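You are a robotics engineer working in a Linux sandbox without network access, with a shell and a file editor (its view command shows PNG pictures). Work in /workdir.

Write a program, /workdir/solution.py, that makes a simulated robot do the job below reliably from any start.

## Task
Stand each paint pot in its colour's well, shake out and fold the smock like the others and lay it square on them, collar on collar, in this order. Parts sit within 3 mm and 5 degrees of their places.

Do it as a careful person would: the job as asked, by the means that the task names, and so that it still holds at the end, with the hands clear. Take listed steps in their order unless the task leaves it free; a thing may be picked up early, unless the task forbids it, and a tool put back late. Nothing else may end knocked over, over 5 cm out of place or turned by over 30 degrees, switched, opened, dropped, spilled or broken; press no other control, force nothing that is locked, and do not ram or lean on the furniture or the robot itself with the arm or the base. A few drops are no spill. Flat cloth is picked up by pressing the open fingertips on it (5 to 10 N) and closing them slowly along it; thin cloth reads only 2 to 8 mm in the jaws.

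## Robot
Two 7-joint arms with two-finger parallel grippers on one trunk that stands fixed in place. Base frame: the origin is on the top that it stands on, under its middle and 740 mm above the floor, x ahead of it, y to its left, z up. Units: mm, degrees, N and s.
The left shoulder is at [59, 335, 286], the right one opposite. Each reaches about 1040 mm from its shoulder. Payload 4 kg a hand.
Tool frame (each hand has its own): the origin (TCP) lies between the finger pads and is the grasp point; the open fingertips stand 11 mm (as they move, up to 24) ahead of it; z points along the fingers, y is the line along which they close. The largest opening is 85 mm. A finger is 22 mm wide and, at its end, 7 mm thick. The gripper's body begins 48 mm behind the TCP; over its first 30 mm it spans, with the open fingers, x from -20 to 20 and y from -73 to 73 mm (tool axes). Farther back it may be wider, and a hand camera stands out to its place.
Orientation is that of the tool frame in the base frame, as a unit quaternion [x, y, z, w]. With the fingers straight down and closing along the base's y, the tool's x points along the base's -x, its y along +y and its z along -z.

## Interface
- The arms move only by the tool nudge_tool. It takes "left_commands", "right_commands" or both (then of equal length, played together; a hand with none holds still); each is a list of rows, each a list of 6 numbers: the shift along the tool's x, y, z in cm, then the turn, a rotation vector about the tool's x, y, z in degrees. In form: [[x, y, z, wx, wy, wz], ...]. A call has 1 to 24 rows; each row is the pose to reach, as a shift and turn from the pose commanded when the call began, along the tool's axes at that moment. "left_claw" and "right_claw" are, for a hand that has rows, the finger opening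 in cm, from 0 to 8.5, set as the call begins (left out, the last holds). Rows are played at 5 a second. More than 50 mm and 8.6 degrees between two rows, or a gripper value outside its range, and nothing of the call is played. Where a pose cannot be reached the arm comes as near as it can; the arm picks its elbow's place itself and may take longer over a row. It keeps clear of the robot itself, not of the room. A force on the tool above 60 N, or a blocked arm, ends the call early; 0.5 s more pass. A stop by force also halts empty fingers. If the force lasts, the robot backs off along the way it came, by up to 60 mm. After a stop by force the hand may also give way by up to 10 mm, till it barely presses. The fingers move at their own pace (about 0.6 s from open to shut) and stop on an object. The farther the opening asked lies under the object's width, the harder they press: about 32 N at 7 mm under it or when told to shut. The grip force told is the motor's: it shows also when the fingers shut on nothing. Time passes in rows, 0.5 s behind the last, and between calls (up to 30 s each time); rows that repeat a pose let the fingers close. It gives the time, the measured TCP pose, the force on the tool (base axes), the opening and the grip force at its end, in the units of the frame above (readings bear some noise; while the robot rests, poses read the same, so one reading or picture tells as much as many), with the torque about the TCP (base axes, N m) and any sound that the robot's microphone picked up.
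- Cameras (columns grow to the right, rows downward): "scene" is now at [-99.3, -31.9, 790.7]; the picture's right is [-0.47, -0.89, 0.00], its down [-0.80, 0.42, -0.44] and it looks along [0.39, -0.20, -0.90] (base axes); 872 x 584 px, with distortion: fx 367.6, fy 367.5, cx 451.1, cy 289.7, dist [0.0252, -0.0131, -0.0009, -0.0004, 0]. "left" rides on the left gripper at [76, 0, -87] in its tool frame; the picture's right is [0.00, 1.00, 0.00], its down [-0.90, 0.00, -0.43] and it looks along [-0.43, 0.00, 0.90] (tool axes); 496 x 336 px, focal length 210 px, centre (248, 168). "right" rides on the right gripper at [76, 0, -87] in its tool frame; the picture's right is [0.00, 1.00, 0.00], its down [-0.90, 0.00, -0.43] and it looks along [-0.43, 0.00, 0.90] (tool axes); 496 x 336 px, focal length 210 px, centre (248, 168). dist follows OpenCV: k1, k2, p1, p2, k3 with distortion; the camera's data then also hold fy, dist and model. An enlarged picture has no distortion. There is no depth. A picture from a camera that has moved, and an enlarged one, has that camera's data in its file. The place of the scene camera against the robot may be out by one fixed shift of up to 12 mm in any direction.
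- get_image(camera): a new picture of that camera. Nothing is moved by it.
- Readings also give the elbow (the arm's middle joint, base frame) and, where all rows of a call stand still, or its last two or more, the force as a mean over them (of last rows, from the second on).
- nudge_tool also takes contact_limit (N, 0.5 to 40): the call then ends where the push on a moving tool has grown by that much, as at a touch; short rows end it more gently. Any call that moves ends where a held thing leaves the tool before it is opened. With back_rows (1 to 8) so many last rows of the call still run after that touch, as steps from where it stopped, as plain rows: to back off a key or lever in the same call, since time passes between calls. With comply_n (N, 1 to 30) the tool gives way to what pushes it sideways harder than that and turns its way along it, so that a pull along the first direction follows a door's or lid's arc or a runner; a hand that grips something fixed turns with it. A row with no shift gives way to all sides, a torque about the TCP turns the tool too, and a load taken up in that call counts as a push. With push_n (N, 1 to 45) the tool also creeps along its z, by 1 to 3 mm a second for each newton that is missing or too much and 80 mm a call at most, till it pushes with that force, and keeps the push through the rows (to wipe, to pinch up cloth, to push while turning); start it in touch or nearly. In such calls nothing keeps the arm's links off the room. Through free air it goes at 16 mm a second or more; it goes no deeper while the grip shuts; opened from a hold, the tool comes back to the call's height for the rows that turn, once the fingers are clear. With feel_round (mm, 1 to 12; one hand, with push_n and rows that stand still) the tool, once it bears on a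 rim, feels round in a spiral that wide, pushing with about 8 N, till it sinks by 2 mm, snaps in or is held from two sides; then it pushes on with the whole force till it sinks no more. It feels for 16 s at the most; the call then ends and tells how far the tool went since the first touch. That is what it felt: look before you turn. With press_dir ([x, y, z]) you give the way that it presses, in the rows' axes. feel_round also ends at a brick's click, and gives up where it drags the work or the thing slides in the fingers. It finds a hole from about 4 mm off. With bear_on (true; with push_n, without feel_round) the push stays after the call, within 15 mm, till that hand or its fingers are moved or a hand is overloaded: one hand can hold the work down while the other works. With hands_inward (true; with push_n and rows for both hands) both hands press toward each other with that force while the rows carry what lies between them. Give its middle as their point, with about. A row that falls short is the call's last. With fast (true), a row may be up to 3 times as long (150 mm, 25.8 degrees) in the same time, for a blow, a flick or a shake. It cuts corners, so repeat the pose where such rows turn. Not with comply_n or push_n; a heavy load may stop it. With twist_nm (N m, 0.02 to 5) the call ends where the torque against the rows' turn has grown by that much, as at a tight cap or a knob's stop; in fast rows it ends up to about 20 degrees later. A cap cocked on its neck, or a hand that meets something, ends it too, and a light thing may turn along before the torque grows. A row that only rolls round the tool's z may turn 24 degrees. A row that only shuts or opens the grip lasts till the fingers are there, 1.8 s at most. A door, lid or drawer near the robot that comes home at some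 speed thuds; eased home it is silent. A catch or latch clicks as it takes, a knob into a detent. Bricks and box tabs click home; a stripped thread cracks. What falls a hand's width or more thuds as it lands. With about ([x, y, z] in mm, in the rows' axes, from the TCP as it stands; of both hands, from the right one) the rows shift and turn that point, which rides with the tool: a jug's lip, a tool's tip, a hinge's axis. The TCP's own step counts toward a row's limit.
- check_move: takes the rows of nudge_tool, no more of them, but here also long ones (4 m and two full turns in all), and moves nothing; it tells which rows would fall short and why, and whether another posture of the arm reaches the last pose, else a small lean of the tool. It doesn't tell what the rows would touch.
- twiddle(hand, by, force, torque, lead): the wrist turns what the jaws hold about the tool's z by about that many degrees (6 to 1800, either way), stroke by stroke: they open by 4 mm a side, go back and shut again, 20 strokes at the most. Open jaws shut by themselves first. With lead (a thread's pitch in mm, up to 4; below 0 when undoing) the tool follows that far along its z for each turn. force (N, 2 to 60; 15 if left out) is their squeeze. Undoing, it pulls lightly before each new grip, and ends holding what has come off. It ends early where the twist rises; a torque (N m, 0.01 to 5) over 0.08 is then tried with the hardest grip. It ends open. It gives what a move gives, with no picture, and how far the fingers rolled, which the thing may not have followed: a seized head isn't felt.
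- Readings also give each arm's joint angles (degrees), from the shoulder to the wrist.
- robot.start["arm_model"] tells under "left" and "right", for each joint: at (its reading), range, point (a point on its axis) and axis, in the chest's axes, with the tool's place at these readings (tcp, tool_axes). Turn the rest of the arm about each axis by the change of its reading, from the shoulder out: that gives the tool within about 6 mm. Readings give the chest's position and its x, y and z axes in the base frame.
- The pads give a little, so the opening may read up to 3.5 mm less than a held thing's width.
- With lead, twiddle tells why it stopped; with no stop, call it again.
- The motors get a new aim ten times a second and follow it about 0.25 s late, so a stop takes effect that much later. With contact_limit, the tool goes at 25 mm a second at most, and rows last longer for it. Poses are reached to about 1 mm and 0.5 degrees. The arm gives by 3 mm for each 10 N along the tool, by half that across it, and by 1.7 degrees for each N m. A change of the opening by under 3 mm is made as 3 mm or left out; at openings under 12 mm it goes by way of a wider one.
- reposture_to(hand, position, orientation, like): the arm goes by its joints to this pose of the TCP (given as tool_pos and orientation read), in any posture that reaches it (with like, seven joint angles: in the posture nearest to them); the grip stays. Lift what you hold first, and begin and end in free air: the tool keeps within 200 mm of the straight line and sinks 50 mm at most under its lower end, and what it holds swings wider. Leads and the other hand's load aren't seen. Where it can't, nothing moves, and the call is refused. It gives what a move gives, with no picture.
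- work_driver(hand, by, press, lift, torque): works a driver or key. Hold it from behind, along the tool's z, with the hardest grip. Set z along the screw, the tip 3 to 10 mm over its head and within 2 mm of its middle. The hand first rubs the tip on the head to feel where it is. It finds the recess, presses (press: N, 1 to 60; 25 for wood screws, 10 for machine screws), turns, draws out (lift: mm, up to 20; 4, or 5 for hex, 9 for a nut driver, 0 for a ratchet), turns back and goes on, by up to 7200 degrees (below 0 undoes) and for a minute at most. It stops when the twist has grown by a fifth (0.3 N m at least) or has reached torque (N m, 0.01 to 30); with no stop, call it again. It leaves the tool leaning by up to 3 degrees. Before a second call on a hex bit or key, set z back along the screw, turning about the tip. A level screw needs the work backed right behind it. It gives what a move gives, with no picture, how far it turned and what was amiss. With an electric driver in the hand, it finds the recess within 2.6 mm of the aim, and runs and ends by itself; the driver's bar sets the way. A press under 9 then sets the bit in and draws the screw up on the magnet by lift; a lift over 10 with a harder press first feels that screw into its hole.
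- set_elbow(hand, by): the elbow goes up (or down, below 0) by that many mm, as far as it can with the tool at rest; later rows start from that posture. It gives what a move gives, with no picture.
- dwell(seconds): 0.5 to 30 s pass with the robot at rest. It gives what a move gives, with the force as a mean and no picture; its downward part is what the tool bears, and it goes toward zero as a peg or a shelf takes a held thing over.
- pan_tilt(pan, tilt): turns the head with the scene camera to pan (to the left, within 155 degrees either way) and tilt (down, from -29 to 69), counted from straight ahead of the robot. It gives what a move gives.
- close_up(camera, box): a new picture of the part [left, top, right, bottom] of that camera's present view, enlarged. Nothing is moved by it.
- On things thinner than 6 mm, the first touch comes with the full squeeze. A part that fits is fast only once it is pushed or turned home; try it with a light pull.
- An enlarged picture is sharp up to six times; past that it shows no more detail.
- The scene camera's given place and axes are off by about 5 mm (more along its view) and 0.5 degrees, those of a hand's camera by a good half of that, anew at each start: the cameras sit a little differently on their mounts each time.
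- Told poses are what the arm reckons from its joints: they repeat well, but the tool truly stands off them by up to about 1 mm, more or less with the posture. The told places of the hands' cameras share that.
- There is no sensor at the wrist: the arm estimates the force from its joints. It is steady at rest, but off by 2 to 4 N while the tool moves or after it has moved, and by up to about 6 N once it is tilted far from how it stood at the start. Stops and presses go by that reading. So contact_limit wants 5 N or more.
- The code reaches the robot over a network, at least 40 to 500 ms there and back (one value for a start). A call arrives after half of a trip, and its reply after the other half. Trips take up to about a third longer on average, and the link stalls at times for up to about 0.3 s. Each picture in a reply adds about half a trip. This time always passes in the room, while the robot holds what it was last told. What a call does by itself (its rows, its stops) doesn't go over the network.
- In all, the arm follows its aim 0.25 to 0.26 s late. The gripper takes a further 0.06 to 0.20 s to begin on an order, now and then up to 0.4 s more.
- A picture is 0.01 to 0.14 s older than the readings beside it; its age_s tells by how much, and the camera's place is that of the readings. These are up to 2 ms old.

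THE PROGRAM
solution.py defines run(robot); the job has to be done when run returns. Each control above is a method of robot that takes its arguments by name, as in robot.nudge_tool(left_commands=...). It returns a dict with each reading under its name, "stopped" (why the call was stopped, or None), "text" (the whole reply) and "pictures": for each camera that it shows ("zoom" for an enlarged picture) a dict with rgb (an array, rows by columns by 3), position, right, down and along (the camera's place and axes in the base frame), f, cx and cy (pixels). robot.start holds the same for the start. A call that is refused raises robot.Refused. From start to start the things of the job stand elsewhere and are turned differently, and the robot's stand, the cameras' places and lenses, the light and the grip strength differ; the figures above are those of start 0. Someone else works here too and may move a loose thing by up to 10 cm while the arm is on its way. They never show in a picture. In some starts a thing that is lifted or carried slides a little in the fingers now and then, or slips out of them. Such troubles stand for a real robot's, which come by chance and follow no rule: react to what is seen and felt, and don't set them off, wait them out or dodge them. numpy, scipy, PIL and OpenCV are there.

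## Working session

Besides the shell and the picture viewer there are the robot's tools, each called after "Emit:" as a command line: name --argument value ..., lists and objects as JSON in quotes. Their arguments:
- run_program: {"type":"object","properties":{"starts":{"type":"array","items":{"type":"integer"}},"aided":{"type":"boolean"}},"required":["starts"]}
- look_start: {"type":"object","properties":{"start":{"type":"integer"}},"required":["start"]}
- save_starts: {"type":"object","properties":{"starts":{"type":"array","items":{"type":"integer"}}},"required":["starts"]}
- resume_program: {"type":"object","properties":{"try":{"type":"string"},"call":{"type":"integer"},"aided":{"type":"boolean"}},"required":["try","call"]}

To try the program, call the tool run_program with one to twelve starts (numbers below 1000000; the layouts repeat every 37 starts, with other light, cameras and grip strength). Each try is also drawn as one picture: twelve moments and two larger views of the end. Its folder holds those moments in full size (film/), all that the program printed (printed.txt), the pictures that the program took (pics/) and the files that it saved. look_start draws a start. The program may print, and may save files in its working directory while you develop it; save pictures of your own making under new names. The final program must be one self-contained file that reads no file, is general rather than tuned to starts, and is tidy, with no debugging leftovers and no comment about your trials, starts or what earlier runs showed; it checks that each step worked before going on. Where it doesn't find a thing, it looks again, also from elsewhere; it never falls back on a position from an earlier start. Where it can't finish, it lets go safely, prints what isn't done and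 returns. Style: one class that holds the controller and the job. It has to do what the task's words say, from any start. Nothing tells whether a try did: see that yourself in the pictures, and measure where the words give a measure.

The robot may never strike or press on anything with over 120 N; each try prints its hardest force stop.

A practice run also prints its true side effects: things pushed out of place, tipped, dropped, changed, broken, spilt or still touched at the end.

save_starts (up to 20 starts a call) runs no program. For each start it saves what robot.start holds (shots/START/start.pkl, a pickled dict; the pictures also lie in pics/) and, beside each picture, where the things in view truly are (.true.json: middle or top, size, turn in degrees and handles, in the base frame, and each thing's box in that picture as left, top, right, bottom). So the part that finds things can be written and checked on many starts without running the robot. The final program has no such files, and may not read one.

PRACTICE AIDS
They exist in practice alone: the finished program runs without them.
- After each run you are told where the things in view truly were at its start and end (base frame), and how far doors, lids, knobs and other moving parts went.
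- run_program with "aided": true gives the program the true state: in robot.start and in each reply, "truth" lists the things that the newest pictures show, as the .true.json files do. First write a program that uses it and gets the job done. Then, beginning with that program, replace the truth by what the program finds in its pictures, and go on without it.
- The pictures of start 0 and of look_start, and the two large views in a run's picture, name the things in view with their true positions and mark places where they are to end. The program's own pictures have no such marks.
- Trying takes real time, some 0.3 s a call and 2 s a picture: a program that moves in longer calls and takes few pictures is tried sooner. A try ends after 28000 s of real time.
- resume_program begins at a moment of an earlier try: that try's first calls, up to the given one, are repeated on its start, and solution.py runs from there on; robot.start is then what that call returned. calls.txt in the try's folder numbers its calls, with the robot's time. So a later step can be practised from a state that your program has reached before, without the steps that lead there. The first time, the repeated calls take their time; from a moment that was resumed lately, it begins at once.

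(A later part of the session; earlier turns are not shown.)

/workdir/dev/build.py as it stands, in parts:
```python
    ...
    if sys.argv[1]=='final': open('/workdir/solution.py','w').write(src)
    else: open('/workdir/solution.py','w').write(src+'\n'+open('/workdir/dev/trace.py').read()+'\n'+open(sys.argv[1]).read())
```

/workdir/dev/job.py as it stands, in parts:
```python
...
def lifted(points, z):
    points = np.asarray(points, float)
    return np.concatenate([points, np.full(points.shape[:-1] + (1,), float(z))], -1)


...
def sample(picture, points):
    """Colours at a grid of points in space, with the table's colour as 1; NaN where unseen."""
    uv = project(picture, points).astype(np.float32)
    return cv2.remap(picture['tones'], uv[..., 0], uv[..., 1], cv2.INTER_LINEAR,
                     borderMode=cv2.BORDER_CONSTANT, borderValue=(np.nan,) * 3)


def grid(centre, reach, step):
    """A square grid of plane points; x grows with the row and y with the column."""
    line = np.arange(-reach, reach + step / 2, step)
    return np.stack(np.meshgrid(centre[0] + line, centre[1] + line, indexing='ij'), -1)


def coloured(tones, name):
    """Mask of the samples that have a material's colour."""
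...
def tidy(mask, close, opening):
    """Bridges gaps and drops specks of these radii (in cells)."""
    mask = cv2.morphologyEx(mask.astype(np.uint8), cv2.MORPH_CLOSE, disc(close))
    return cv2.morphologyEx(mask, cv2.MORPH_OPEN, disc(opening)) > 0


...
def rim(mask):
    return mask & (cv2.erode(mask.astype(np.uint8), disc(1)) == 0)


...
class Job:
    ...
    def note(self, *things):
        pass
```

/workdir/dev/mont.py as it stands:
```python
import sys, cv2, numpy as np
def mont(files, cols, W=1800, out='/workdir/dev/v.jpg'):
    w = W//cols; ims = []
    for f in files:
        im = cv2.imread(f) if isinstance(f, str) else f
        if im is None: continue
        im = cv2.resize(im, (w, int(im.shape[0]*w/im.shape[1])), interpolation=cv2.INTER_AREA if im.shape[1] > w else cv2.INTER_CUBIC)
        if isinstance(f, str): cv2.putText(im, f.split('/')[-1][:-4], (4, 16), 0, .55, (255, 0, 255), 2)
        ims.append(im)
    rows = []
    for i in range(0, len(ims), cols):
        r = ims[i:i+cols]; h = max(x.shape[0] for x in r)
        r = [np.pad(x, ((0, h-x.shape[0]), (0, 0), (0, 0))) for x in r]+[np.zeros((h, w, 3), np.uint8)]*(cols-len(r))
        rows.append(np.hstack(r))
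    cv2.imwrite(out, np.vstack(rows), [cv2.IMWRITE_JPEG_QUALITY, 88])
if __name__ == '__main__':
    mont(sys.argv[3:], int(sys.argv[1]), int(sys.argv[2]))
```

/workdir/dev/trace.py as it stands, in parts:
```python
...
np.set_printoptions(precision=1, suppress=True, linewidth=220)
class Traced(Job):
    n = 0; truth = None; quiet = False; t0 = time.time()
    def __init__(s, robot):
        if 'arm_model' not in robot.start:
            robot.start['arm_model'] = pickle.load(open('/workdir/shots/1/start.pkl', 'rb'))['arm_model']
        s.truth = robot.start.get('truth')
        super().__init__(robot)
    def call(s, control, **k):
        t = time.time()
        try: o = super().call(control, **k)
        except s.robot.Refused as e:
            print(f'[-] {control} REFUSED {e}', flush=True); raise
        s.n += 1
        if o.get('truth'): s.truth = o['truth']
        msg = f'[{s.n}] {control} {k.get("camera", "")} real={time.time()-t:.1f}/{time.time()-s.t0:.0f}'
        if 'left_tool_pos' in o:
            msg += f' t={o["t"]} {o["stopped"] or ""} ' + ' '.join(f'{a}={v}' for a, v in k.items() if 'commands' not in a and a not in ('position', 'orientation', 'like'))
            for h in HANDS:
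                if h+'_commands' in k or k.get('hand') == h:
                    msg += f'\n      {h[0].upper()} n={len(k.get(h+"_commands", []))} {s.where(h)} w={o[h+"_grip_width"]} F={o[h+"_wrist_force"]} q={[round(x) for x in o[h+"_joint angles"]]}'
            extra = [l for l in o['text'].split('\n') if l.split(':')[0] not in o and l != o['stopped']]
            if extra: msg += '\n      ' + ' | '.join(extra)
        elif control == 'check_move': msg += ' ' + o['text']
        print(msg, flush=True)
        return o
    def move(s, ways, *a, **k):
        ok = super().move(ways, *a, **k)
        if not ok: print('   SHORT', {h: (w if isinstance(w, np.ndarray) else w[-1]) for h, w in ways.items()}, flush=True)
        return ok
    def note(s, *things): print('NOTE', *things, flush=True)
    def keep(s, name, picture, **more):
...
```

Emit:
run_program --starts '[0,4,6,8,10,11]' --aided true

```text
start 0: the program ran to its end; ended at 67 s after 51 calls; force stops 0; side effects: none; picture: runs/022_start0/film.png
truly, at the start (base frame, mm): paint pot middle [324.0, 339.0, 23.0], turned -69.0 degrees; paint pot middle [376.0, 106.0, 32.0], turned -87.0 degrees; paint pot middle [315.0, 97.0, 32.0], turned 100.0 degrees; paint pot middle [397.0, 306.0, 19.0], turned 169.0 degrees; paint pot middle [324.0, 198.0, 32.0], turned -162.0 degrees; yellow painting smock middle [-31.0, -627.0, 32.0], its own corners (two of the hem, then the upper outer ends) [[4.0, -698.0, 1.0], [-32.0, -635.0, 1.0], [41.0, -543.0, 1.0], [-80.0, -708.0, 1.0]], the middle of its top edge [-43.0, -541.0, 5.0], 21% lying open; pots board middle [270.0, 165.0, 5.0], turned 90.0 degrees; beech pot holder middle [188.0, 165.0, 18.0], turned 90.0 degrees
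truly, at the end (base frame, mm): paint pot middle [324.0, 339.0, 23.0], turned -69.0 degrees; paint pot middle [376.0, 106.0, 32.0], turned -87.0 degrees; paint pot middle [315.0, 97.0, 32.0], turned 100.0 degrees; paint pot middle [397.0, 306.0, 19.0], turned 169.0 degrees; paint pot middle [324.0, 198.0, 32.0], turned -162.0 degrees; yellow painting smock middle [-31.0, -627.0, 32.0], its own corners (two of the hem, then the upper outer ends) [[4.0, -698.0, 1.0], [-32.0, -635.0, 1.0], [41.0, -543.0, 1.0], [-80.0, -708.0, 1.0]], the middle of its top edge [-43.0, -541.0, 5.0], 21% lying open; pots board middle [270.0, 165.0, 5.0], turned 90.0 degrees; folded smock middle [287.0, -570.0, 40.0], turned 96.0 degrees
aw=8.5
      L n=3 [263.6 142.3  93.1 -41.3   3.7  -3.5] w=85.3 F=[-0.7, 0.2, 0.6] q=[17, 15, -30, 137, 17, 26, -20]
[27] get_image left real=0.5/38
[28] close_up left real=0.5/39
[29] nudge_tool  real=1.2/40 t=41.8  left_claw=8.5
      L n=4 [345.3 137.5  92.4 -34.1   4.4  -3. ] w=85.3 F=[0.3, 0.3, 1.1] q=[12, 22, -27, 126, 20, 31, -20]
[30] get_image left real=1.1/41
[31] nudge_tool  real=0.8/42 t=43.1  left_claw=8.5
      L n=3 [318.8 144.3  93.9 -34.2   4.1  -2.8] w=85.3 F=[-0.5, -0.5, 1.0] q=[13, 19, -28, 130, 19, 30, -21]
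[32] get_image left real=0.5/42
[33] close_up left real=0.5/43
[34] nudge_tool  real=1.3/44 t=45.2  left_claw=8.5
      L n=6 [332.9 303.8  92.3  -5.5   4.9  -0.6] w=85.3 F=[-0.9, -0.2, -0.1] q=[-10, 13, -18, 138, 10, 25, -10]
[35] get_image left real=0.5/45
[36] nudge_tool  real=0.8/45 t=46.2  left_claw=8.5
      L n=1 [330.8 308.3  92.8  -5.6   5.2  -0.1] w=85.3 F=[-0.2, -0.5, 1.1] q=[-10, 13, -18, 138, 10, 25, -10]
[37] get_image left real=0.6/46
[38] close_up left real=0.5/47
[39] nudge_tool  real=1.5/48 t=48.4  left_claw=8.5
      L n=7 [459.7 330.5 330.4  -0.3   0.2  -0.1] w=85.3 F=[-0.1, 0.2, 0.3] q=[-16, 13, -21, 84, 4, 84, -4]
[40] nudge_tool  real=3.1/51 t=52.0  right_claw=8.5
      R n=14 [136.3 167.1 171.8  -4.    4.9  -0.5] w=85.3 F=[0.9, -1.0, 0.1] q=[70, 34, -23, 84, 20, 66, -102]
[41] get_image right real=0.5/52
[42] close_up right real=0.6/52
[43] nudge_tool  real=1.6/54 t=55.0  right_claw=8.5
      R n=11 [171.8 116.7 173.1  75.9   1.4   5.1] w=85.3 F=[-1.6, 0.6, 0.4] q=[44, 31, -47, 98, 28, 57, -25]
[44] get_image right real=1.1/55
[45] close_up right real=0.6/56
[46] set_elbow  real=1.1/57 t=56.8  hand=right by=250
      R n=0 [172.1 116.9 173.3  75.7   1.4   5.1] w=85.3 F=[-1.0, -0.8, -1.4] q=[55, 26, -30, 98, 17, 54, -16]
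[47] nudge_tool  real=1.9/59 t=59.5  right_claw=8.5
      R n=11 [226.9 144.5 172.7 156.3  -4.7   2. ] w=85.3 F=[-0.1, -0.7, -0.4] q=[38, 42, -51, 84, 28, 69, 64]
[48] get_image right real=0.5/59
[49] close_up right real=0.5/60
NOTE calibrate right 13 [  1.5  -0.4  -0.   -0.1  -0.   -0.  156.6 106.8 217.4 223.8 156.6 223.9 156.5 165.3 217.2 106.6] 0.18685111161053725
True
[50] set_elbow  real=1.8/62 t=61.9  hand=right by=250
      R n=0 [227.  144.4 172.4 156.2  -4.5   1.9] w=85.3 F=[-1.1, 0.5, -1.1] q=[57, 33, -17, 84, 4, 64, 83]
[51] nudge_tool  real=3.7/65 t=66.6  right_claw=8.5
      R n=21 [ 459.9 -330.2  330.1   -0.3   -0.2   -0.1] w=85.3 F=[-0.7, 2.1, 0.5] q=[22, 13, 28, 85, -6, 84, 6]

start 4: the program ran to its end; ended at 58 s after 48 calls; force stops 0; side effects: none; picture: runs/022_start4/film.png
truly, at the start (base frame, mm): paint pot middle [295.0, 199.0, 23.0], turned 40.0 degrees; paint pot middle [510.0, 48.0, 18.0], turned -89.0 degrees; paint pot middle [451.0, -128.0, 32.0], turned 164.0 degrees; paint pot middle [350.0, -114.0, 32.0], turned -61.0 degrees; paint pot middle [513.0, -5.0, 18.0], turned 80.0 degrees; yellow painting smock middle [32.0, -803.0, 32.0], its own corners (two of the hem, then the upper outer ends) [[11.0, -880.0, 1.0], [26.0, -808.0, 1.0], [141.0, -788.0, 1.0], [-58.0, -831.0, 1.0]], the middle of its top edge [79.0, -731.0, 5.0], 20% lying open; folded smock middle [329.0, -824.0, 40.0], turned 91.0 degrees; folded smock middle [319.0, -828.0, 19.0], turned 88.0 degrees; smock board middle [324.0, -829.0, 5.0], turned 90.0 degrees; pots board middle [320.0, -35.0, 5.0], turned 90.0 degrees; beech pot holder middle [238.0, -35.0, 18.0], turned 90.0 degrees
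truly, at the end (base frame, mm): paint pot middle [295.0, 199.0, 23.0], turned 40.0 degrees; paint pot middle [510.0, 48.0, 18.0], turned -89.0 degrees; paint pot middle [451.0, -128.0, 32.0], turned 164.0 degrees; paint pot middle [350.0, -114.0, 32.0], turned -61.0 degrees; paint pot middle [513.0, -5.0, 18.0], turned 80.0 degrees; yellow painting smock middle [32.0, -803.0, 32.0], its own corners (two of the hem, then the upper outer ends) [[11.0, -880.0, 1.0], [26.0, -808.0, 1.0], [141.0, -788.0, 1.0], [-58.0, -831.0, 1.0]], the middle of its top edge [79.0, -731.0, 5.0], 20% lying open
right real=1.0/36
[21] close_up right real=0.4/36
[22] nudge_tool  real=1.9/38 t=38.3  right_claw=8.5
      R n=11 [209.  -75.3 172.9  59.5   2.3   4.3] w=85.2 F=[-1.6, 2.0, -0.2] q=[38, 4, -22, 126, 2, 46, -2]
[23] get_image right real=0.5/39
[24] close_up right real=0.5/39
[25] nudge_tool  real=2.1/42 t=41.3  right_claw=8.5
      R n=11 [269.2 -65.8 173.4 139.5  -3.7   3.2] w=85.2 F=[-1.5, -0.2, -0.6] q=[24, 14, -27, 115, 2, 53, 88]
[26] get_image right real=1.1/43
[27] close_up right real=0.5/43
NOTE calibrate right 11 [  0.3  -1.4  -0.6   0.1   0.    0.  195.8 -81.9 266.2  21.2 206.9  21.1 206.9 -36.1 266.1 -93.1] 0.11735488594695362
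True
[28] nudge_tool  real=2.9/46 t=45.1  right_claw=8.5
      R n=15 [466.8 -48.8  92.2  34.9   4.3   2.9] w=85.2 F=[-0.6, 0.0, 0.3] q=[36, 34, 2, 99, -2, 42, 2]
[29] get_image right real=0.5/47
[30] nudge_tool  real=0.8/47 t=46.0  right_claw=8.5
      R n=1 [455.6 -43.5  93.3  34.5   3.9   3.1] w=85.2 F=[0.5, 0.3, 1.1] q=[37, 33, 2, 100, -2, 42, 1]
[31] get_image right real=0.5/48
[32] close_up right real=0.4/48
[33] nudge_tool  real=1.6/50 t=47.8  right_claw=8.5
      R n=5 [ 412.2 -167.8   93.7   24.8    4.4    1.8] w=85.2 F=[-0.6, 0.5, -0.9] q=[28, 23, 5, 119, -3, 33, 3]
[34] get_image right real=1.0/51
[35] nudge_tool  real=1.1/52 t=49.0  right_claw=8.5
      R n=3 [ 387.3 -156.4   92.1   24.8    4.7    2. ] w=85.2 F=[-1.4, -0.5, -0.9] q=[33, 21, 6, 122, -4, 31, 1]
[36] get_image right real=0.5/53
[37] close_up right real=0.4/53
[38] nudge_tool  real=1.7/55 t=51.1  right_claw=8.5
      R n=6 [465.6  -3.   93.2  38.7   4.    3.2] w=85.2 F=[-2.2, -0.5, 0.1] q=[40, 36, 2, 93, -1, 45, 1]
[39] get_image right real=0.5/55
[40] nudge_tool  real=0.5/56 t=52.0  right_claw=8.5
      R n=1 [457.4   3.5  93.6  39.1   4.1   3.3] w=85.2 F=[-0.9, -1.4, 0.0] q=[41, 36, 2, 94, -1, 45, 0]
[41] get_image right real=0.4/56
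[42] close_up right real=0.4/57
[43] nudge_tool  real=1.5/58 t=54.3  right_claw=8.5
      R n=7 [ 313.1 -160.    93.    33.9    3.9    3.1] w=85.2 F=[-0.5, -0.3, -0.8] q=[35, 15, 2, 133, -2, 27, 2]
[44] get_image right real=1.0/59
[45] nudge_tool  real=0.7/60 t=55.6  right_claw=8.5
      R n=3 [ 290.9 -151.2   93.    33.8    4.2    2.4] w=85.2 F=[-1.9, 1.1, 1.0] q=[39, 14, 1, 135, 1, 26, -5]
[46] get_image right real=0.4/60
[47] close_up right real=0.4/61
[48] nudge_tool  real=1.6/62 t=58.1  right_claw=8.5
      R n=9 [ 459.7 -330.   329.7    0.2    0.2    0.2] w=85.2 F=[-2.2, 0.2, -1.3] q=[18, 12, 23, 85, -5, 84, 6]

start 6: the program ran to its end; ended at 83 s after 50 calls; force stops 0; side effects: none; picture: runs/022_start6/film.png
truly, at the start (base frame, mm): paint pot middle [180.0, 313.0, 23.0], turned -180.0 degrees; paint pot middle [396.0, 139.0, 32.0], turned 2.0 degrees; paint pot middle [353.0, 199.0, 32.0], turned 94.0 degrees; paint pot middle [299.0, 267.0, 32.0], turned 93.0 degrees; paint pot middle [265.0, 187.0, 32.0], turned 29.0 degrees; yellow painting smock middle [607.0, -610.0, 32.0], its own corners (two of the hem, then the upper outer ends) [[649.0, -677.0, 2.0], [607.0, -618.0, 1.0], [670.0, -519.0, 1.0], [566.0, -695.0, 1.0]], the middle of its top edge [586.0, -526.0, 5.0], 20% lying open; folded smock middle [751.0, -326.0, 40.0], turned 123.0 degrees; pots board middle [251.0, 130.0, 5.0], turned 135.0 degrees; folded smock middle [742.0, -332.0, 19.0], turned 121.0 degrees; smock board middle [749.0, -333.0, 5.0], turned 122.0 degrees; beech pot holder middle [193.0, 72.0, 18.0], turned 135.0 degrees
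truly, at the end (base frame, mm): paint pot middle [180.0, 313.0, 23.0], turned -180.0 degrees; paint pot middle [396.0, 139.0, 32.0], turned 2.0 degrees; paint pot middle [353.0, 199.0, 32.0], turned 94.0 degrees; paint pot middle [299.0, 267.0, 32.0], turned 93.0 degrees; paint pot middle [265.0, 187.0, 32.0], turned 29.0 degrees; yellow painting smock middle [607.0, -610.0, 32.0], its own corners (two of the hem, then the upper outer ends) [[649.0, -677.0, 2.0], [607.0, -618.0, 1.0], [670.0, -519.0, 1.0], [566.0, -695.0, 1.0]], the middle of its top edge [586.0, -526.0, 5.0], 20% lying open; beech pot holder middle [193.0, 72.0, 18.0], turned 135.0 degrees; pots board middle [251.0, 130.0, 5.0], turned 135.0 degrees
3] q=[-13, 14, -55, 138, 13, 48, -18]
[23] get_image left real=0.8/48
[24] close_up left real=0.7/49
[25] nudge_tool  real=1.9/51 t=49.1  left_claw=8.5
      L n=5 [313.  216.1  93.3 -24.    4.3  -2. ] w=85.2 F=[-0.5, 0.5, -1.4] q=[-11, 17, -42, 136, 26, 28, -27]
[26] get_image left real=0.7/51
[27] nudge_tool  real=1.1/53 t=51.2  left_claw=8.5
      L n=3 [286.6 229.6  94.3 -24.6   3.   -1.2] w=85.2 F=[-1.1, 0.9, 0.0] q=[-12, 14, -41, 139, 21, 28, -22]
[28] get_image left real=1.2/54
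[29] close_up left real=0.6/54
[30] nudge_tool  real=1.6/56 t=54.2  left_claw=8.5
      L n=5 [364.1 159.9  93.5 -29.4   4.2  -2.4] w=85.2 F=[-0.6, 1.4, -0.2] q=[0, 24, -38, 125, 28, 34, -28]
[31] get_image left real=0.7/57
[32] nudge_tool  real=1.3/58 t=56.3  left_claw=8.5
      L n=3 [336.2 172.   92.3 -28.9   4.6  -2.5] w=85.2 F=[-1.2, 1.9, -0.6] q=[-2, 21, -39, 130, 28, 31, -30]
[33] get_image left real=1.2/59
[34] close_up left real=0.6/60
[35] nudge_tool  real=1.6/61 t=59.6  left_claw=8.5
      L n=6 [229.3 281.3 109.2 -16.1  -8.6   2.5] w=85.2 F=[0.1, 2.2, 0.4] q=[-22, 12, -43, 138, 11, 43, -14]
[36] get_image left real=0.6/62
[37] nudge_tool  real=1.2/63 t=61.6  left_claw=8.5
      L n=3 [200.2 300.1 119.6 -16.  -12.9   2.4] w=85.2 F=[0.3, 2.5, 0.2] q=[-28, 9, -43, 139, 7, 48, -5]
[38] get_image left real=1.1/64
[39] close_up left real=0.7/65
[40] nudge_tool  real=2.3/67 t=65.7  left_claw=8.5
      L n=10 [345.  610.7 330.6  44.4  -0.1  -0. ] w=85.2 F=[0.3, 0.7, 0.7] q=[-58, 13, -18, 84, 4, 84, -4]
[41] nudge_tool  real=1.8/69 t=68.2  right_claw=8.5
      R n=7 [141.7  75.6 173.8  -8.2   5.1  -0.8] w=85.2 F=[0.2, -0.8, -0.1] q=[110, 23, 37, 103, -10, 58, -77]
[42] get_image right real=1.3/70
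[43] close_up right real=0.8/71
[44] nudge_tool  real=2.7/74 t=72.5  right_claw=8.5
      R n=11 [173.9  22.5 173.1  72.5   1.3   5. ] w=85.2 F=[-0.5, -1.0, -0.2] q=[88, 13, 20, 116, -7, 48, 8]
[45] get_image right real=0.8/75
[46] close_up right real=0.8/75
[47] nudge_tool  real=3.0/79 t=76.8  right_claw=8.5
      R n=11 [230.   46.3 172.  152.   -4.6   2.3] w=85.2 F=[-0.5, 0.7, -0.6] q=[64, 21, 4, 103, -8, 57, 96]
[48] get_image right real=0.8/79
[49] close_up right real=0.8/80
NOTE calibrate right 12 [  0.6   2.    0.3  -0.1  -0.   -0.  213.6   9.6 173.9 135.8 130.7  92.8 172.2  51.1 256.8  52.4] 0.28726745039181834
True
[50] nudge_tool  real=5.9/86 t=82.5  right_claw=8.5
      R n=14 [343.1 -50.  330.2  44.6  -0.2  -0.1] w=85.2 F=[0.5, -1.0, 1.0] q=[66, 12, 27, 85, -6, 84, 6]

start 8: the program ran to its end; ended at 73 s after 49 calls; force stops 0; side effects: none; picture: runs/022_start8/film.png
truly, at the start (base frame, mm): paint pot middle [283.0, 74.0, 23.0], turned -9.0 degrees; paint pot middle [462.0, -117.0, 19.0], turned -96.0 degrees; paint pot middle [315.0, -153.0, 32.0], turned 100.0 degrees; paint pot middle [380.0, -20.0, 32.0], turned 83.0 degrees; paint pot middle [292.0, -63.0, 32.0], turned -82.0 degrees; yellow painting smock middle [-12.0, -840.0, 32.0], its own corners (two of the hem, then the upper outer ends) [[0.0, -918.0, 1.0], [-15.0, -847.0, 1.0], [82.0, -782.0, 1.0], [-84.0, -901.0, 1.0]], the middle of its top edge [3.0, -755.0, 5.0], 21% lying open; folded smock middle [309.0, -815.0, 40.0], turned 104.0 degrees; folded smock middle [299.0, -828.0, 19.0], turned 102.0 degrees; smock board middle [305.0, -821.0, 5.0], turned 103.0 degrees; pots board middle [270.0, -85.0, 5.0], turned 90.0 degrees; beech pot holder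 middle [188.0, -85.0, 18.0], turned 90.0 degrees
truly, at the end (base frame, mm): paint pot middle [283.0, 74.0, 23.0], turned -9.0 degrees; paint pot middle [462.0, -117.0, 19.0], turned -96.0 degrees; paint pot middle [315.0, -153.0, 32.0], turned 100.0 degrees; paint pot middle [380.0, -20.0, 32.0], turned 83.0 degrees; paint pot middle [292.0, -63.0, 32.0], turned -82.0 degrees; yellow painting smock middle [-12.0, -840.0, 32.0], its own corners (two of the hem, then the upper outer ends) [[0.0, -918.0, 1.0], [-15.0, -847.0, 1.0], [82.0, -782.0, 1.0], [-84.0, -901.0, 1.0]], the middle of its top edge [3.0, -755.0, 5.0], 21% lying open
/39
[23] nudge_tool  real=2.0/41 t=46.5  right_claw=8.5
      R n=11 [ 161.1 -127.8  172.8   63.3    2.2    4.9] w=85.2 F=[-0.4, 1.8, 0.9] q=[35, -7, -24, 135, -5, 46, 7]
[24] get_image right real=0.6/42
[25] close_up right real=0.6/43
[26] nudge_tool  real=2.7/45 t=50.8  right_claw=8.5
      R n=11 [ 219.3 -112.8  173.   143.4   -4.2    2.7] w=85.2 F=[-0.5, 0.5, -2.0] q=[31, 5, -17, 125, -5, 51, 98]
[27] get_image right real=1.1/47
[28] close_up right real=0.5/47
NOTE calibrate right 13 [   0.3   -1.3   -0.     0.1   -0.    -0.   158.6 -144.   218.4  -28.4  158.5  -28.6  158.6  -86.3  218.6 -144. ] 0.18853843526409816
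True
[29] nudge_tool  real=2.8/50 t=54.9  right_claw=8.5
      R n=14 [ 266.1 -111.9   92.6   46.6    3.5    3.5] w=85.2 F=[0.0, 0.0, -0.2] q=[42, 15, -5, 134, 3, 27, -3]
[30] get_image right real=0.6/51
[31] nudge_tool  real=1.8/52 t=57.2  right_claw=8.5
      R n=3 [ 246.3 -110.5   92.9   46.7    3.4    4. ] w=85.2 F=[-0.5, -0.2, -0.3] q=[44, 14, -7, 136, 4, 26, -7]
[32] get_image right real=1.0/53
[33] close_up right real=0.4/54
[34] nudge_tool  real=0.9/55 t=59.3  right_claw=8.5
      R n=4 [ 271.4 -195.    95.4   32.5    2.5    1.6] w=85.2 F=[-1.6, 0.1, 0.1] q=[32, 10, -1, 139, 0, 27, 0]
[35] get_image right real=0.5/55
[36] nudge_tool  real=0.9/56 t=60.9  right_claw=8.5
      R n=3 [ 251.8 -193.8   97.6   32.6    1.2    0.2] w=85.2 F=[0.2, -0.8, 0.1] q=[37, 9, 2, 140, 1, 30, -4]
[37] get_image right real=0.6/57
[38] close_up right real=0.6/57
[39] nudge_tool  real=1.6/59 t=64.3  right_claw=8.5
      R n=6 [ 407.3 -148.3   92.1   27.7    4.2    2.6] w=85.2 F=[-1.3, -0.8, 0.5] q=[30, 24, 3, 118, -3, 33, 3]
[40] get_image right real=1.0/60
[41] nudge_tool  real=0.7/61 t=65.5  right_claw=8.5
      R n=1 [ 402.6 -148.9   93.5   27.7    4.5    2.2] w=85.2 F=[-1.3, -0.5, -0.3] q=[31, 23, 4, 119, -2, 33, 2]
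[42] get_image right real=0.5/61
[43] close_up right real=0.5/62
[44] nudge_tool  real=1.6/63 t=68.0  right_claw=8.5
      R n=5 [345.8 -64.9  92.6  42.6   3.5   3.4] w=85.2 F=[-0.9, -0.6, -0.3] q=[41, 24, -2, 118, 1, 33, -1]
[45] get_image right real=0.5/64
[46] nudge_tool  real=0.9/65 t=69.5  right_claw=8.5
      R n=3 [330.8 -65.3  92.   42.6   3.9   3.4] w=85.2 F=[0.0, -0.1, 0.6] q=[43, 22, -2, 121, 2, 32, -4]
[47] get_image right real=0.9/66
[48] close_up right real=0.5/66
[49] nudge_tool  real=1.7/68 t=72.6  right_claw=8.5
      R n=9 [ 460.2 -328.2  330.9    0.6   -0.1    0.1] w=85.2 F=[-0.6, 0.0, -1.1] q=[15, 12, 20, 84, -4, 84, 5]

start 10: the program ran to its end; ended at 72 s after 52 calls; force stops 0; side effects: none; picture: runs/022_start10/film.png
truly, at the start (base frame, mm): paint pot middle [356.0, 285.0, 23.0], turned 135.0 degrees; paint pot middle [382.0, 81.0, 32.0], turned 75.0 degrees; paint pot middle [315.0, 47.0, 32.0], turned 100.0 degrees; paint pot middle [404.0, 211.0, 32.0], turned 38.0 degrees; paint pot middle [409.0, -22.0, 18.0], turned 0.0 degrees; yellow painting smock middle [-19.0, -632.0, 32.0], its own corners (two of the hem, then the upper outer ends) [[-44.0, -707.0, 1.0], [-25.0, -636.0, 1.0], [92.0, -623.0, 1.0], [-110.0, -653.0, 1.0]], the middle of its top edge [34.0, -563.0, 5.0], 21% lying open; pots board middle [270.0, 115.0, 5.0], turned 90.0 degrees
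truly, at the end (base frame, mm): paint pot middle [356.0, 285.0, 23.0], turned 135.0 degrees; paint pot middle [382.0, 81.0, 32.0], turned 75.0 degrees; paint pot middle [315.0, 47.0, 32.0], turned 100.0 degrees; paint pot middle [404.0, 211.0, 32.0], turned 38.0 degrees; paint pot middle [409.0, -22.0, 18.0], turned 0.0 degrees; yellow painting smock middle [-19.0, -632.0, 32.0], its own corners (two of the hem, then the upper outer ends) [[-44.0, -707.0, 1.0], [-25.0, -636.0, 1.0], [92.0, -623.0, 1.0], [-110.0, -653.0, 1.0]], the middle of its top edge [34.0, -563.0, 5.0], 21% lying open; folded smock middle [304.0, -601.0, 40.0], turned 86.0 degrees
t_claw=8.5
      L n=3 [326.3 117.1  92.7 -34.5   4.3  -2.9] w=85.2 F=[1.4, -0.2, -0.2] q=[14, 22, -31, 126, 23, 32, -28]
[28] get_image left real=1.1/41
[29] close_up left real=0.6/42
[30] nudge_tool  real=1.4/43 t=44.7  left_claw=8.5
      L n=5 [352.1 246.3  92.9 -16.    5.   -1.6] w=85.2 F=[0.4, 0.9, 0.5] q=[-6, 17, -26, 133, 16, 28, -17]
[31] get_image left real=0.6/44
[32] nudge_tool  real=1.2/45 t=46.2  left_claw=8.5
      L n=3 [342.8 232.5  92.4 -16.2   4.9  -1.2] w=85.2 F=[0.5, -0.2, -0.6] q=[-2, 17, -26, 133, 18, 28, -22]
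[33] get_image left real=0.6/46
[34] close_up left real=0.6/46
[35] nudge_tool  real=2.0/48 t=48.7  left_claw=8.5
      L n=7 [460.5 328.1 330.4  -0.6   0.1  -0.1] w=85.2 F=[0.8, -1.0, -0.1] q=[-17, 13, -22, 84, 5, 84, -5]
[36] nudge_tool  real=3.4/52 t=53.0  right_claw=8.5
      R n=14 [134.9 125.9 170.8  -4.7   4.9  -0.7] w=85.2 F=[-0.1, -1.1, 0.1] q=[66, 30, -27, 93, 20, 63, -105]
[37] get_image right real=0.5/52
[38] close_up right real=0.5/53
[39] nudge_tool  real=2.0/55 t=57.1  right_claw=8.5
      R n=11 [167.6  78.1 172.2  75.    1.7   4.8] w=85.2 F=[2.4, -0.3, 0.8] q=[40, 27, -50, 105, 27, 55, -26]
[40] get_image right real=1.0/56
[41] close_up right real=0.6/56
[42] set_elbow  real=1.0/57 t=59.2  hand=right by=250
      R n=0 [167.5  78.1 172.4  75.1   1.7   4.8] w=85.2 F=[0.4, -0.2, 1.2] q=[53, 22, -30, 106, 15, 51, -15]
[43] nudge_tool  real=1.7/59 t=62.1  right_claw=8.5
      R n=11 [223.5 102.  172.9 155.   -4.9   2.4] w=85.2 F=[0.1, -0.7, -1.3] q=[34, 36, -51, 92, 25, 64, 65]
[44] get_image right real=0.5/59
[45] close_up right real=0.9/60
NOTE calibrate right 11 [ -0.1  -0.5  -0.1  -0.    0.    0.  160.4  58.8 219.9 173.1 160.5 173.1 160.4 115.8 219.7  58.5] 0.18740198670321936
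True
[46] set_elbow  real=1.2/62 t=64.5  hand=right by=250
      R n=0 [223.3 101.8 172.6 154.8  -4.8   2.2] w=85.2 F=[0.5, 0.0, -0.9] q=[50, 29, -23, 93, 6, 60, 81]
[47] nudge_tool  real=2.5/64 t=68.4  right_claw=8.5
      R n=16 [364.5 -53.   92.9  42.1   3.8   3.3] w=85.2 F=[-0.6, 0.4, -0.4] q=[48, 25, 8, 115, -6, 35, 6]
[48] get_image right real=0.9/65
[49] nudge_tool  real=0.6/66 t=69.5  right_claw=8.5
      R n=1 [362.4 -65.6  93.1  42.4   3.9   3.3] w=85.2 F=[0.4, -0.7, -0.2] q=[47, 24, 8, 117, -6, 34, 7]
[50] get_image right real=0.5/66
[51] close_up right real=0.5/67
[52] nudge_tool  real=1.7/68 t=72.4  right_claw=8.5
      R n=9 [ 461.4 -332.2  330.     0.1   -0.2    0.3] w=85.2 F=[0.7, -0.2, -0.7] q=[22, 13, 30, 85, -7, 84, 8]

start 11: the program ran to its end; ended at 68 s after 50 calls; force stops 0; side effects: none; picture: runs/022_start11/film.png
truly, at the start (base frame, mm): paint pot middle [304.0, 198.0, 23.0], turned 107.0 degrees; paint pot middle [411.0, -73.0, 32.0], turned 77.0 degrees; paint pot middle [303.0, 0.0, 32.0], turned -161.0 degrees; paint pot middle [459.0, 79.0, 19.0], turned -94.0 degrees; paint pot middle [354.0, 66.0, 32.0], turned -77.0 degrees; yellow painting smock middle [-2.0, -748.0, 32.0], its own corners (two of the hem, then the upper outer ends) [[-19.0, -825.0, 1.0], [-8.0, -753.0, 1.0], [106.0, -726.0, 1.0], [-91.0, -780.0, 1.0]], the middle of its top edge [41.0, -673.0, 5.0], 21% lying open; pots board middle [270.0, 15.0, 5.0], turned 90.0 degrees; folded smock middle [297.0, -730.0, 40.0], turned 90.0 degrees; folded smock middle [287.0, -732.0, 19.0], turned 87.0 degrees; beech pot holder middle [188.0, 15.0, 18.0], turned 90.0 degrees
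truly, at the end (base frame, mm): paint pot middle [304.0, 198.0, 23.0], turned 107.0 degrees; paint pot middle [411.0, -73.0, 32.0], turned 77.0 degrees; paint pot middle [303.0, 0.0, 32.0], turned -161.0 degrees; paint pot middle [459.0, 79.0, 19.0], turned -94.0 degrees; paint pot middle [354.0, 66.0, 32.0], turned -77.0 degrees; yellow painting smock middle [-2.0, -748.0, 32.0], its own corners (two of the hem, then the upper outer ends) [[-19.0, -825.0, 1.0], [-8.0, -753.0, 1.0], [106.0, -726.0, 1.0], [-91.0, -780.0, 1.0]], the middle of its top edge [41.0, -673.0, 5.0], 21% lying open
31.9   4.2  -2.8] w=85.3 F=[0.4, -0.6, 0.5] q=[13, 27, -25, 116, 19, 36, -18]
[25] get_image left real=1.1/39
[26] nudge_tool  real=0.9/40 t=40.3  left_claw=8.5
      L n=1 [397.2 116.2  93.7 -32.    4.3  -2.8] w=85.3 F=[0.1, -1.7, 0.4] q=[14, 26, -25, 116, 19, 36, -19]
[27] get_image left real=0.6/40
[28] close_up left real=0.6/41
[29] nudge_tool  real=1.6/42 t=43.0  left_claw=8.5
      L n=8 [457.8 329.2 330.4   0.5   0.2   0.1] w=85.3 F=[1.7, -0.6, 1.1] q=[-13, 12, -16, 84, 4, 84, -4]
[30] nudge_tool  real=2.5/45 t=46.9  right_claw=8.5
      R n=12 [136.9  23.7 172.3  -9.5   5.1  -0.9] w=85.3 F=[1.5, 0.1, -0.1] q=[58, 18, -31, 111, 17, 56, -107]
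[31] get_image right real=1.1/46
[32] close_up right real=0.5/46
[33] nudge_tool  real=2.4/49 t=50.9  right_claw=8.5
      R n=11 [164.8 -28.  172.5  70.7   1.5   4.8] w=85.3 F=[1.9, -1.6, -0.2] q=[25, 12, -53, 122, 14, 47, -15]
[34] get_image right real=0.5/49
[35] close_up right real=0.6/50
[36] nudge_tool  real=1.8/52 t=54.3  right_claw=8.5
      R n=11 [222.5  -7.2 172.5 150.8  -4.5   2.2] w=85.3 F=[3.1, -1.2, -0.2] q=[9, 34, -73, 110, 32, 62, 56]
[37] get_image right real=1.0/53
[38] close_up right real=0.6/53
NOTE calibrate right 12 [  1.6  -0.6   0.1   0.1   0.1   0.  157.  -42.  216.2  72.7 156.7  72.5 156.8  15.1 216.5 -42.1] 0.27979779035131963
True
[39] set_elbow  real=1.1/54 t=56.9  hand=right by=250
      R n=0 [222.2  -7.5 172.2 150.5  -4.4   2.2] w=85.3 F=[2.1, -1.5, -0.6] q=[29, 20, -38, 110, 9, 54, 80]
[40] nudge_tool  real=1.9/56 t=60.4  right_claw=8.5
      R n=14 [276.4 -46.6  92.7  52.8   3.    3.9] w=85.3 F=[0.0, 0.0, -0.6] q=[44, 21, -11, 124, 8, 31, -8]
[41] get_image right real=1.0/57
[42] nudge_tool  real=1.1/58 t=61.9  right_claw=8.5
      R n=3 [260.4 -51.9  93.4  52.8   3.1   4.1] w=85.3 F=[1.1, -0.6, -2.5] q=[45, 19, -12, 126, 8, 30, -10]
[43] get_image right real=0.5/59
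[44] close_up right real=0.6/60
[45] nudge_tool  real=1.3/61 t=64.0  right_claw=8.5
      R n=5 [ 369.6 -107.8   92.9   35.6    4.     3. ] w=85.3 F=[2.5, 0.2, 1.1] q=[32, 23, -4, 120, 3, 32, -3]
[46] get_image right real=0.6/61
[47] nudge_tool  real=0.6/62 t=65.1  right_claw=8.5
      R n=1 [ 355.3 -111.1   92.2   36.1    4.1    3. ] w=85.3 F=[1.6, -1.1, -0.3] q=[33, 21, -4, 122, 3, 31, -3]
[48] get_image right real=0.5/63
[49] close_up right real=0.5/63
[50] nudge_tool  real=2.6/66 t=67.8  right_claw=8.5
      R n=8 [ 459.2 -330.1  330.9   -0.1    0.    -0. ] w=85.3 F=[1.7, 0.1, -0.5] q=[8, 12, 11, 84, -2, 84, 2]
```

```bash
cd /workdir; ls runs | tail -7; cat runs/*_start8/printed.txt | cut -c1-220
```

```text
021_start1
022_start0
022_start10
022_start11
022_start4
022_start6
022_start8
True
{'red': array([ 166., -144.]), 'orange': array([226., -28.]), 'green': array([166., -28.]), 'blue': array([166., -86.]), 'black': array([ 226., -144.])} {'red': array([296.5,  75.3]), 'orange': array([311.7, -63.9]), 'gr
[1] reposture_to  real=7.1/8 t=8.0  hand=left
      L n=0 [459.8 331.9 330.    0.2   0.2  -0.1] w=85.2 F=[1.1, -0.4, -0.7] q=[1, 12, 2, 84, -1, 84, 1]
[2] reposture_to  real=5.6/13 t=15.7  hand=right
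      R n=0 [ 459.6 -327.9  329.7    0.1   -0.1    0.1] w=85.2 F=[-1.6, -0.5, -1.0] q=[-1, 12, -2, 84, 0, 84, 0]
[3] get_image scene real=2.0/15
[4] nudge_tool  real=3.1/18 t=21.4  left_claw=8.5
      L n=20 [ 230.9  -64.5  174.2 -152.8   -4.7   -2.4] w=85.2 F=[-0.1, -0.1, 0.6] q=[35, 28, -40, 98, 14, 59, 74]
[5] get_image left real=1.1/19
[6] close_up left real=0.6/20
[7] set_elbow  real=1.2/21 t=24.1  hand=left by=250
      L n=0 [ 231.4  -64.3  174.  -152.7   -4.7   -2.2] w=85.2 F=[2.3, 1.6, 0.6] q=[59, 23, -4, 99, -4, 58, 92]
[8] nudge_tool  real=2.3/24 t=27.8  left_claw=8.5
      L n=11 [176.2 -41.  171.8 -72.6   1.3  -5. ] w=85.2 F=[1.6, 2.4, -0.4] q=[82, 15, 13, 112, -5, 48, 5]
[9] get_image left real=1.1/25
[10] close_up left real=0.6/25
[11] nudge_tool  real=2.2/27 t=31.4  left_claw=8.5
      L n=11 [143.5 -92.5 173.    7.5   5.2   1. ] w=85.2 F=[1.4, 1.8, -0.9] q=[104, 25, 30, 100, -8, 59, -80]
[12] get_image left real=0.6/28
[13] close_up left real=0.6/29
NOTE calibrate left 12 [   0.8   -1.    -0.5   -0.     0.    -0.   156.3 -142.7  216.7  -27.5  156.9  -27.3  156.6  -85.   226.  -144. ] 0.28911902447910837
True
[14] nudge_tool  real=1.7/31 t=34.7  left_claw=8.5
      L n=9 [251.5 124.   91.9 -47.    3.1  -4. ] w=85.2 F=[1.1, 0.9, -0.1] q=[52, 13, 7, 137, -5, 25, 6]
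[15] get_image left real=1.1/32
[16] nudge_tool  real=0.8/32 t=35.9  left_claw=8.5
      L n=1 [237.3 122.9  92.  -47.5   3.6  -3.6] w=85.2 F=[1.9, 1.7, -1.4] q=[56, 12, 8, 138, -3, 25, 2]
[17] get_image left real=0.6/33
[18] close_up left real=0.6/34
[19] nudge_tool  real=2.1/36 t=39.2  left_claw=8.5
      L n=10 [458.6 331.9 330.4   0.2   0.    0. ] w=85.2 F=[0.5, 1.9, 0.0] q=[25, 12, 33, 85, -7, 84, 8]
[20] nudge_tool  real=2.1/38 t=42.9  right_claw=8.5
      R n=10 [138.2 -73.3 171.8 -16.5   5.   -1.8] w=85.2 F=[-0.5, -0.2, 0.1] q=[45, 6, -36, 125, 11, 52, -105]
[21] get_image right real=1.1/39
[22] close_up right real=0.6/39
[23] nudge_tool  real=2.0/41 t=46.5  right_claw=8.5
      R n=11 [ 161.1 -127.8  172.8   63.3    2.2    4.9] w=85.2 F=[-0.4, 1.8, 0.9] q=[35, -7, -24, 135, -5, 46, 7]
[24] get_image right real=0.6/42
[25] close_up right real=0.6/43
[26] nudge_tool  real=2.7/45 t=50.8  right_claw=8.5
      R n=11 [ 219.3 -112.8  173.   143.4   -4.2    2.7] w=85.2 F=[-0.5, 0.5, -2.0] q=[31, 5, -17, 125, -5, 51, 98]
[27] get_image right real=1.1/47
[28] close_up right real=0.5/47
NOTE calibrate right 13 [   0.3   -1.3   -0.     0.1   -0.    -0.   158.6 -144.   218.4  -28.4  158.5  -28.6  158.6  -86.3  218.6 -144. ] 0.18853843526409816
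True
[29] nudge_tool  real=2.8/50 t=54.9  right_claw=8.5
      R n=14 [ 266.1 -111.9   92.6   46.6    3.5    3.5] w=85.2 F=[0.0, 0.0, -0.2] q=[42, 15, -5, 134, 3, 27, -3]
[30] get_image right real=0.6/51
[31] nudge_tool  real=1.8/52 t=57.2  right_claw=8.5
      R n=3 [ 246.3 -110.5   92.9   46.7    3.4    4. ] w=85.2 F=[-0.5, -0.2, -0.3] q=[44, 14, -7, 136, 4, 26, -7]
[32] get_image right real=1.0/53
[33] close_up right real=0.4/54
[34] nudge_tool  real=0.9/55 t=59.3  right_claw=8.5
      R n=4 [ 271.4 -195.    95.4   32.5    2.5    1.6] w=85.2 F=[-1.6, 0.1, 0.1] q=[32, 10, -1, 139, 0, 27, 0]
[35] get_image right real=0.5/55
[36] nudge_tool  real=0.9/56 t=60.9  right_claw=8.5
      R n=3 [ 251.8 -193.8   97.6   32.6    1.2    0.2] w=85.2 F=[0.2, -0.8, 0.1] q=[37, 9, 2, 140, 1, 30, -4]
[37] get_image right real=0.6/57
[38] close_up right real=0.6/57
[39] nudge_tool  real=1.6/59 t=64.3  right_claw=8.5
      R n=6 [ 407.3 -148.3   92.1   27.7    4.2    2.6] w=85.2 F=[-1.3, -0.8, 0.5] q=[30, 24, 3, 118, -3, 33, 3]
[40] get_image right real=1.0/60
[41] nudge_tool  real=0.7/61 t=65.5  right_claw=8.5
      R n=1 [ 402.6 -148.9   93.5   27.7    4.5    2.2] w=85.2 F=[-1.3, -0.5, -0.3] q=[31, 23, 4, 119, -2, 33, 2]
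[42] get_image right real=0.5/61
[43] close_up right real=0.5/62
[44] nudge_tool  real=1.6/63 t=68.0  right_claw=8.5
      R n=5 [345.8 -64.9  92.6  42.6   3.5   3.4] w=85.2 F=[-0.9, -0.6, -0.3] q=[41, 24, -2, 118, 1, 33, -1]
[45] get_image right real=0.5/64
[46] nudge_tool  real=0.9/65 t=69.5  right_claw=8.5
      R n=3 [330.8 -65.3  92.   42.6   3.9   3.4] w=85.2 F=[0.0, -0.1, 0.6] q=[43, 22, -2, 121, 2, 32, -4]
[47] get_image right real=0.9/66
[48] close_up right real=0.5/66
[49] nudge_tool  real=1.7/68 t=72.6  right_claw=8.5
      R n=9 [ 460.2 -328.2  330.9    0.6   -0.1    0.1] w=85.2 F=[-0.6, 0.0, -1.1] q=[15, 12, 20, 84, -4, 84, 5]
```

```bash
cd /workdir; python - <<'E'
s=open('dev/trace.py').read()
s=s.replace("class Traced(Job):","def log(*a, **k):\n    with open('log.txt', 'a') as f: print(*a, file=f)\nclass Traced(Job):").replace("print(f'[-]","log(f'[-]").replace("print(msg, flush=True)","log(msg)").replace("print('   SHORT'","log('   SHORT'").replace("def note(s, *things): print('NOTE', *things, flush=True)","def note(s, *things): log('NOTE', *things)")
open('dev/trace.py','w').write(s)
E
ls runs/022_start0 runs/022_start0/pics | head -40; cat > dev/t.py <<'E'
import sys,time,glob,pickle; sys.path.insert(0,'/workdir/dev')
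from job import *
from mont import mont
ims=[]
for f in sorted(glob.glob('/workdir/runs/022*/*_pot_*.pkl')):
    p=pickle.load(open(f,'rb')); p['tones']=cv2.GaussianBlur(p['rgb'].astype(np.float32),(0,0),0.7)/p['table'][p['hand']]
    g=grid(p['q'],45,0.3); t=sample(p,lifted(g,35)); c=f.split('_')[-1][:-4]
    im=np.clip(np.nan_to_num(t)*140,0,255).astype(np.uint8)[...,::-1].copy()
    im[rim(tidy(coloured(t,c),3,3))]=(255,255,0)
    ims.append(im)
mont(ims,6,1800)
E
python dev/t.py
```

```text
runs/022_start0:
003_scene.pkl
017_wide_red.pkl
018_pot_red.pkl
022_wide_orange.pkl
023_pot_orange.pkl
027_wide_green.pkl
028_pot_green.pkl
032_wide_blue.pkl
033_pot_blue.pkl
037_wide_black.pkl
038_pot_black.pkl
calls.txt
film
film.png
pics
printed.txt
solution.py

runs/022_start0/pics:
000_left.json
000_left.png
000_right.json
000_right.png
000_scene.json
000_scene.png
005_scene.json
005_scene.png
007_left.json
007_left.png
008_zoom.json
008_zoom.png
011_left.json
011_left.png
012_zoom.json
012_zoom.png
014_left.json
014_left.png
015_zoom.json
015_zoom.png
```

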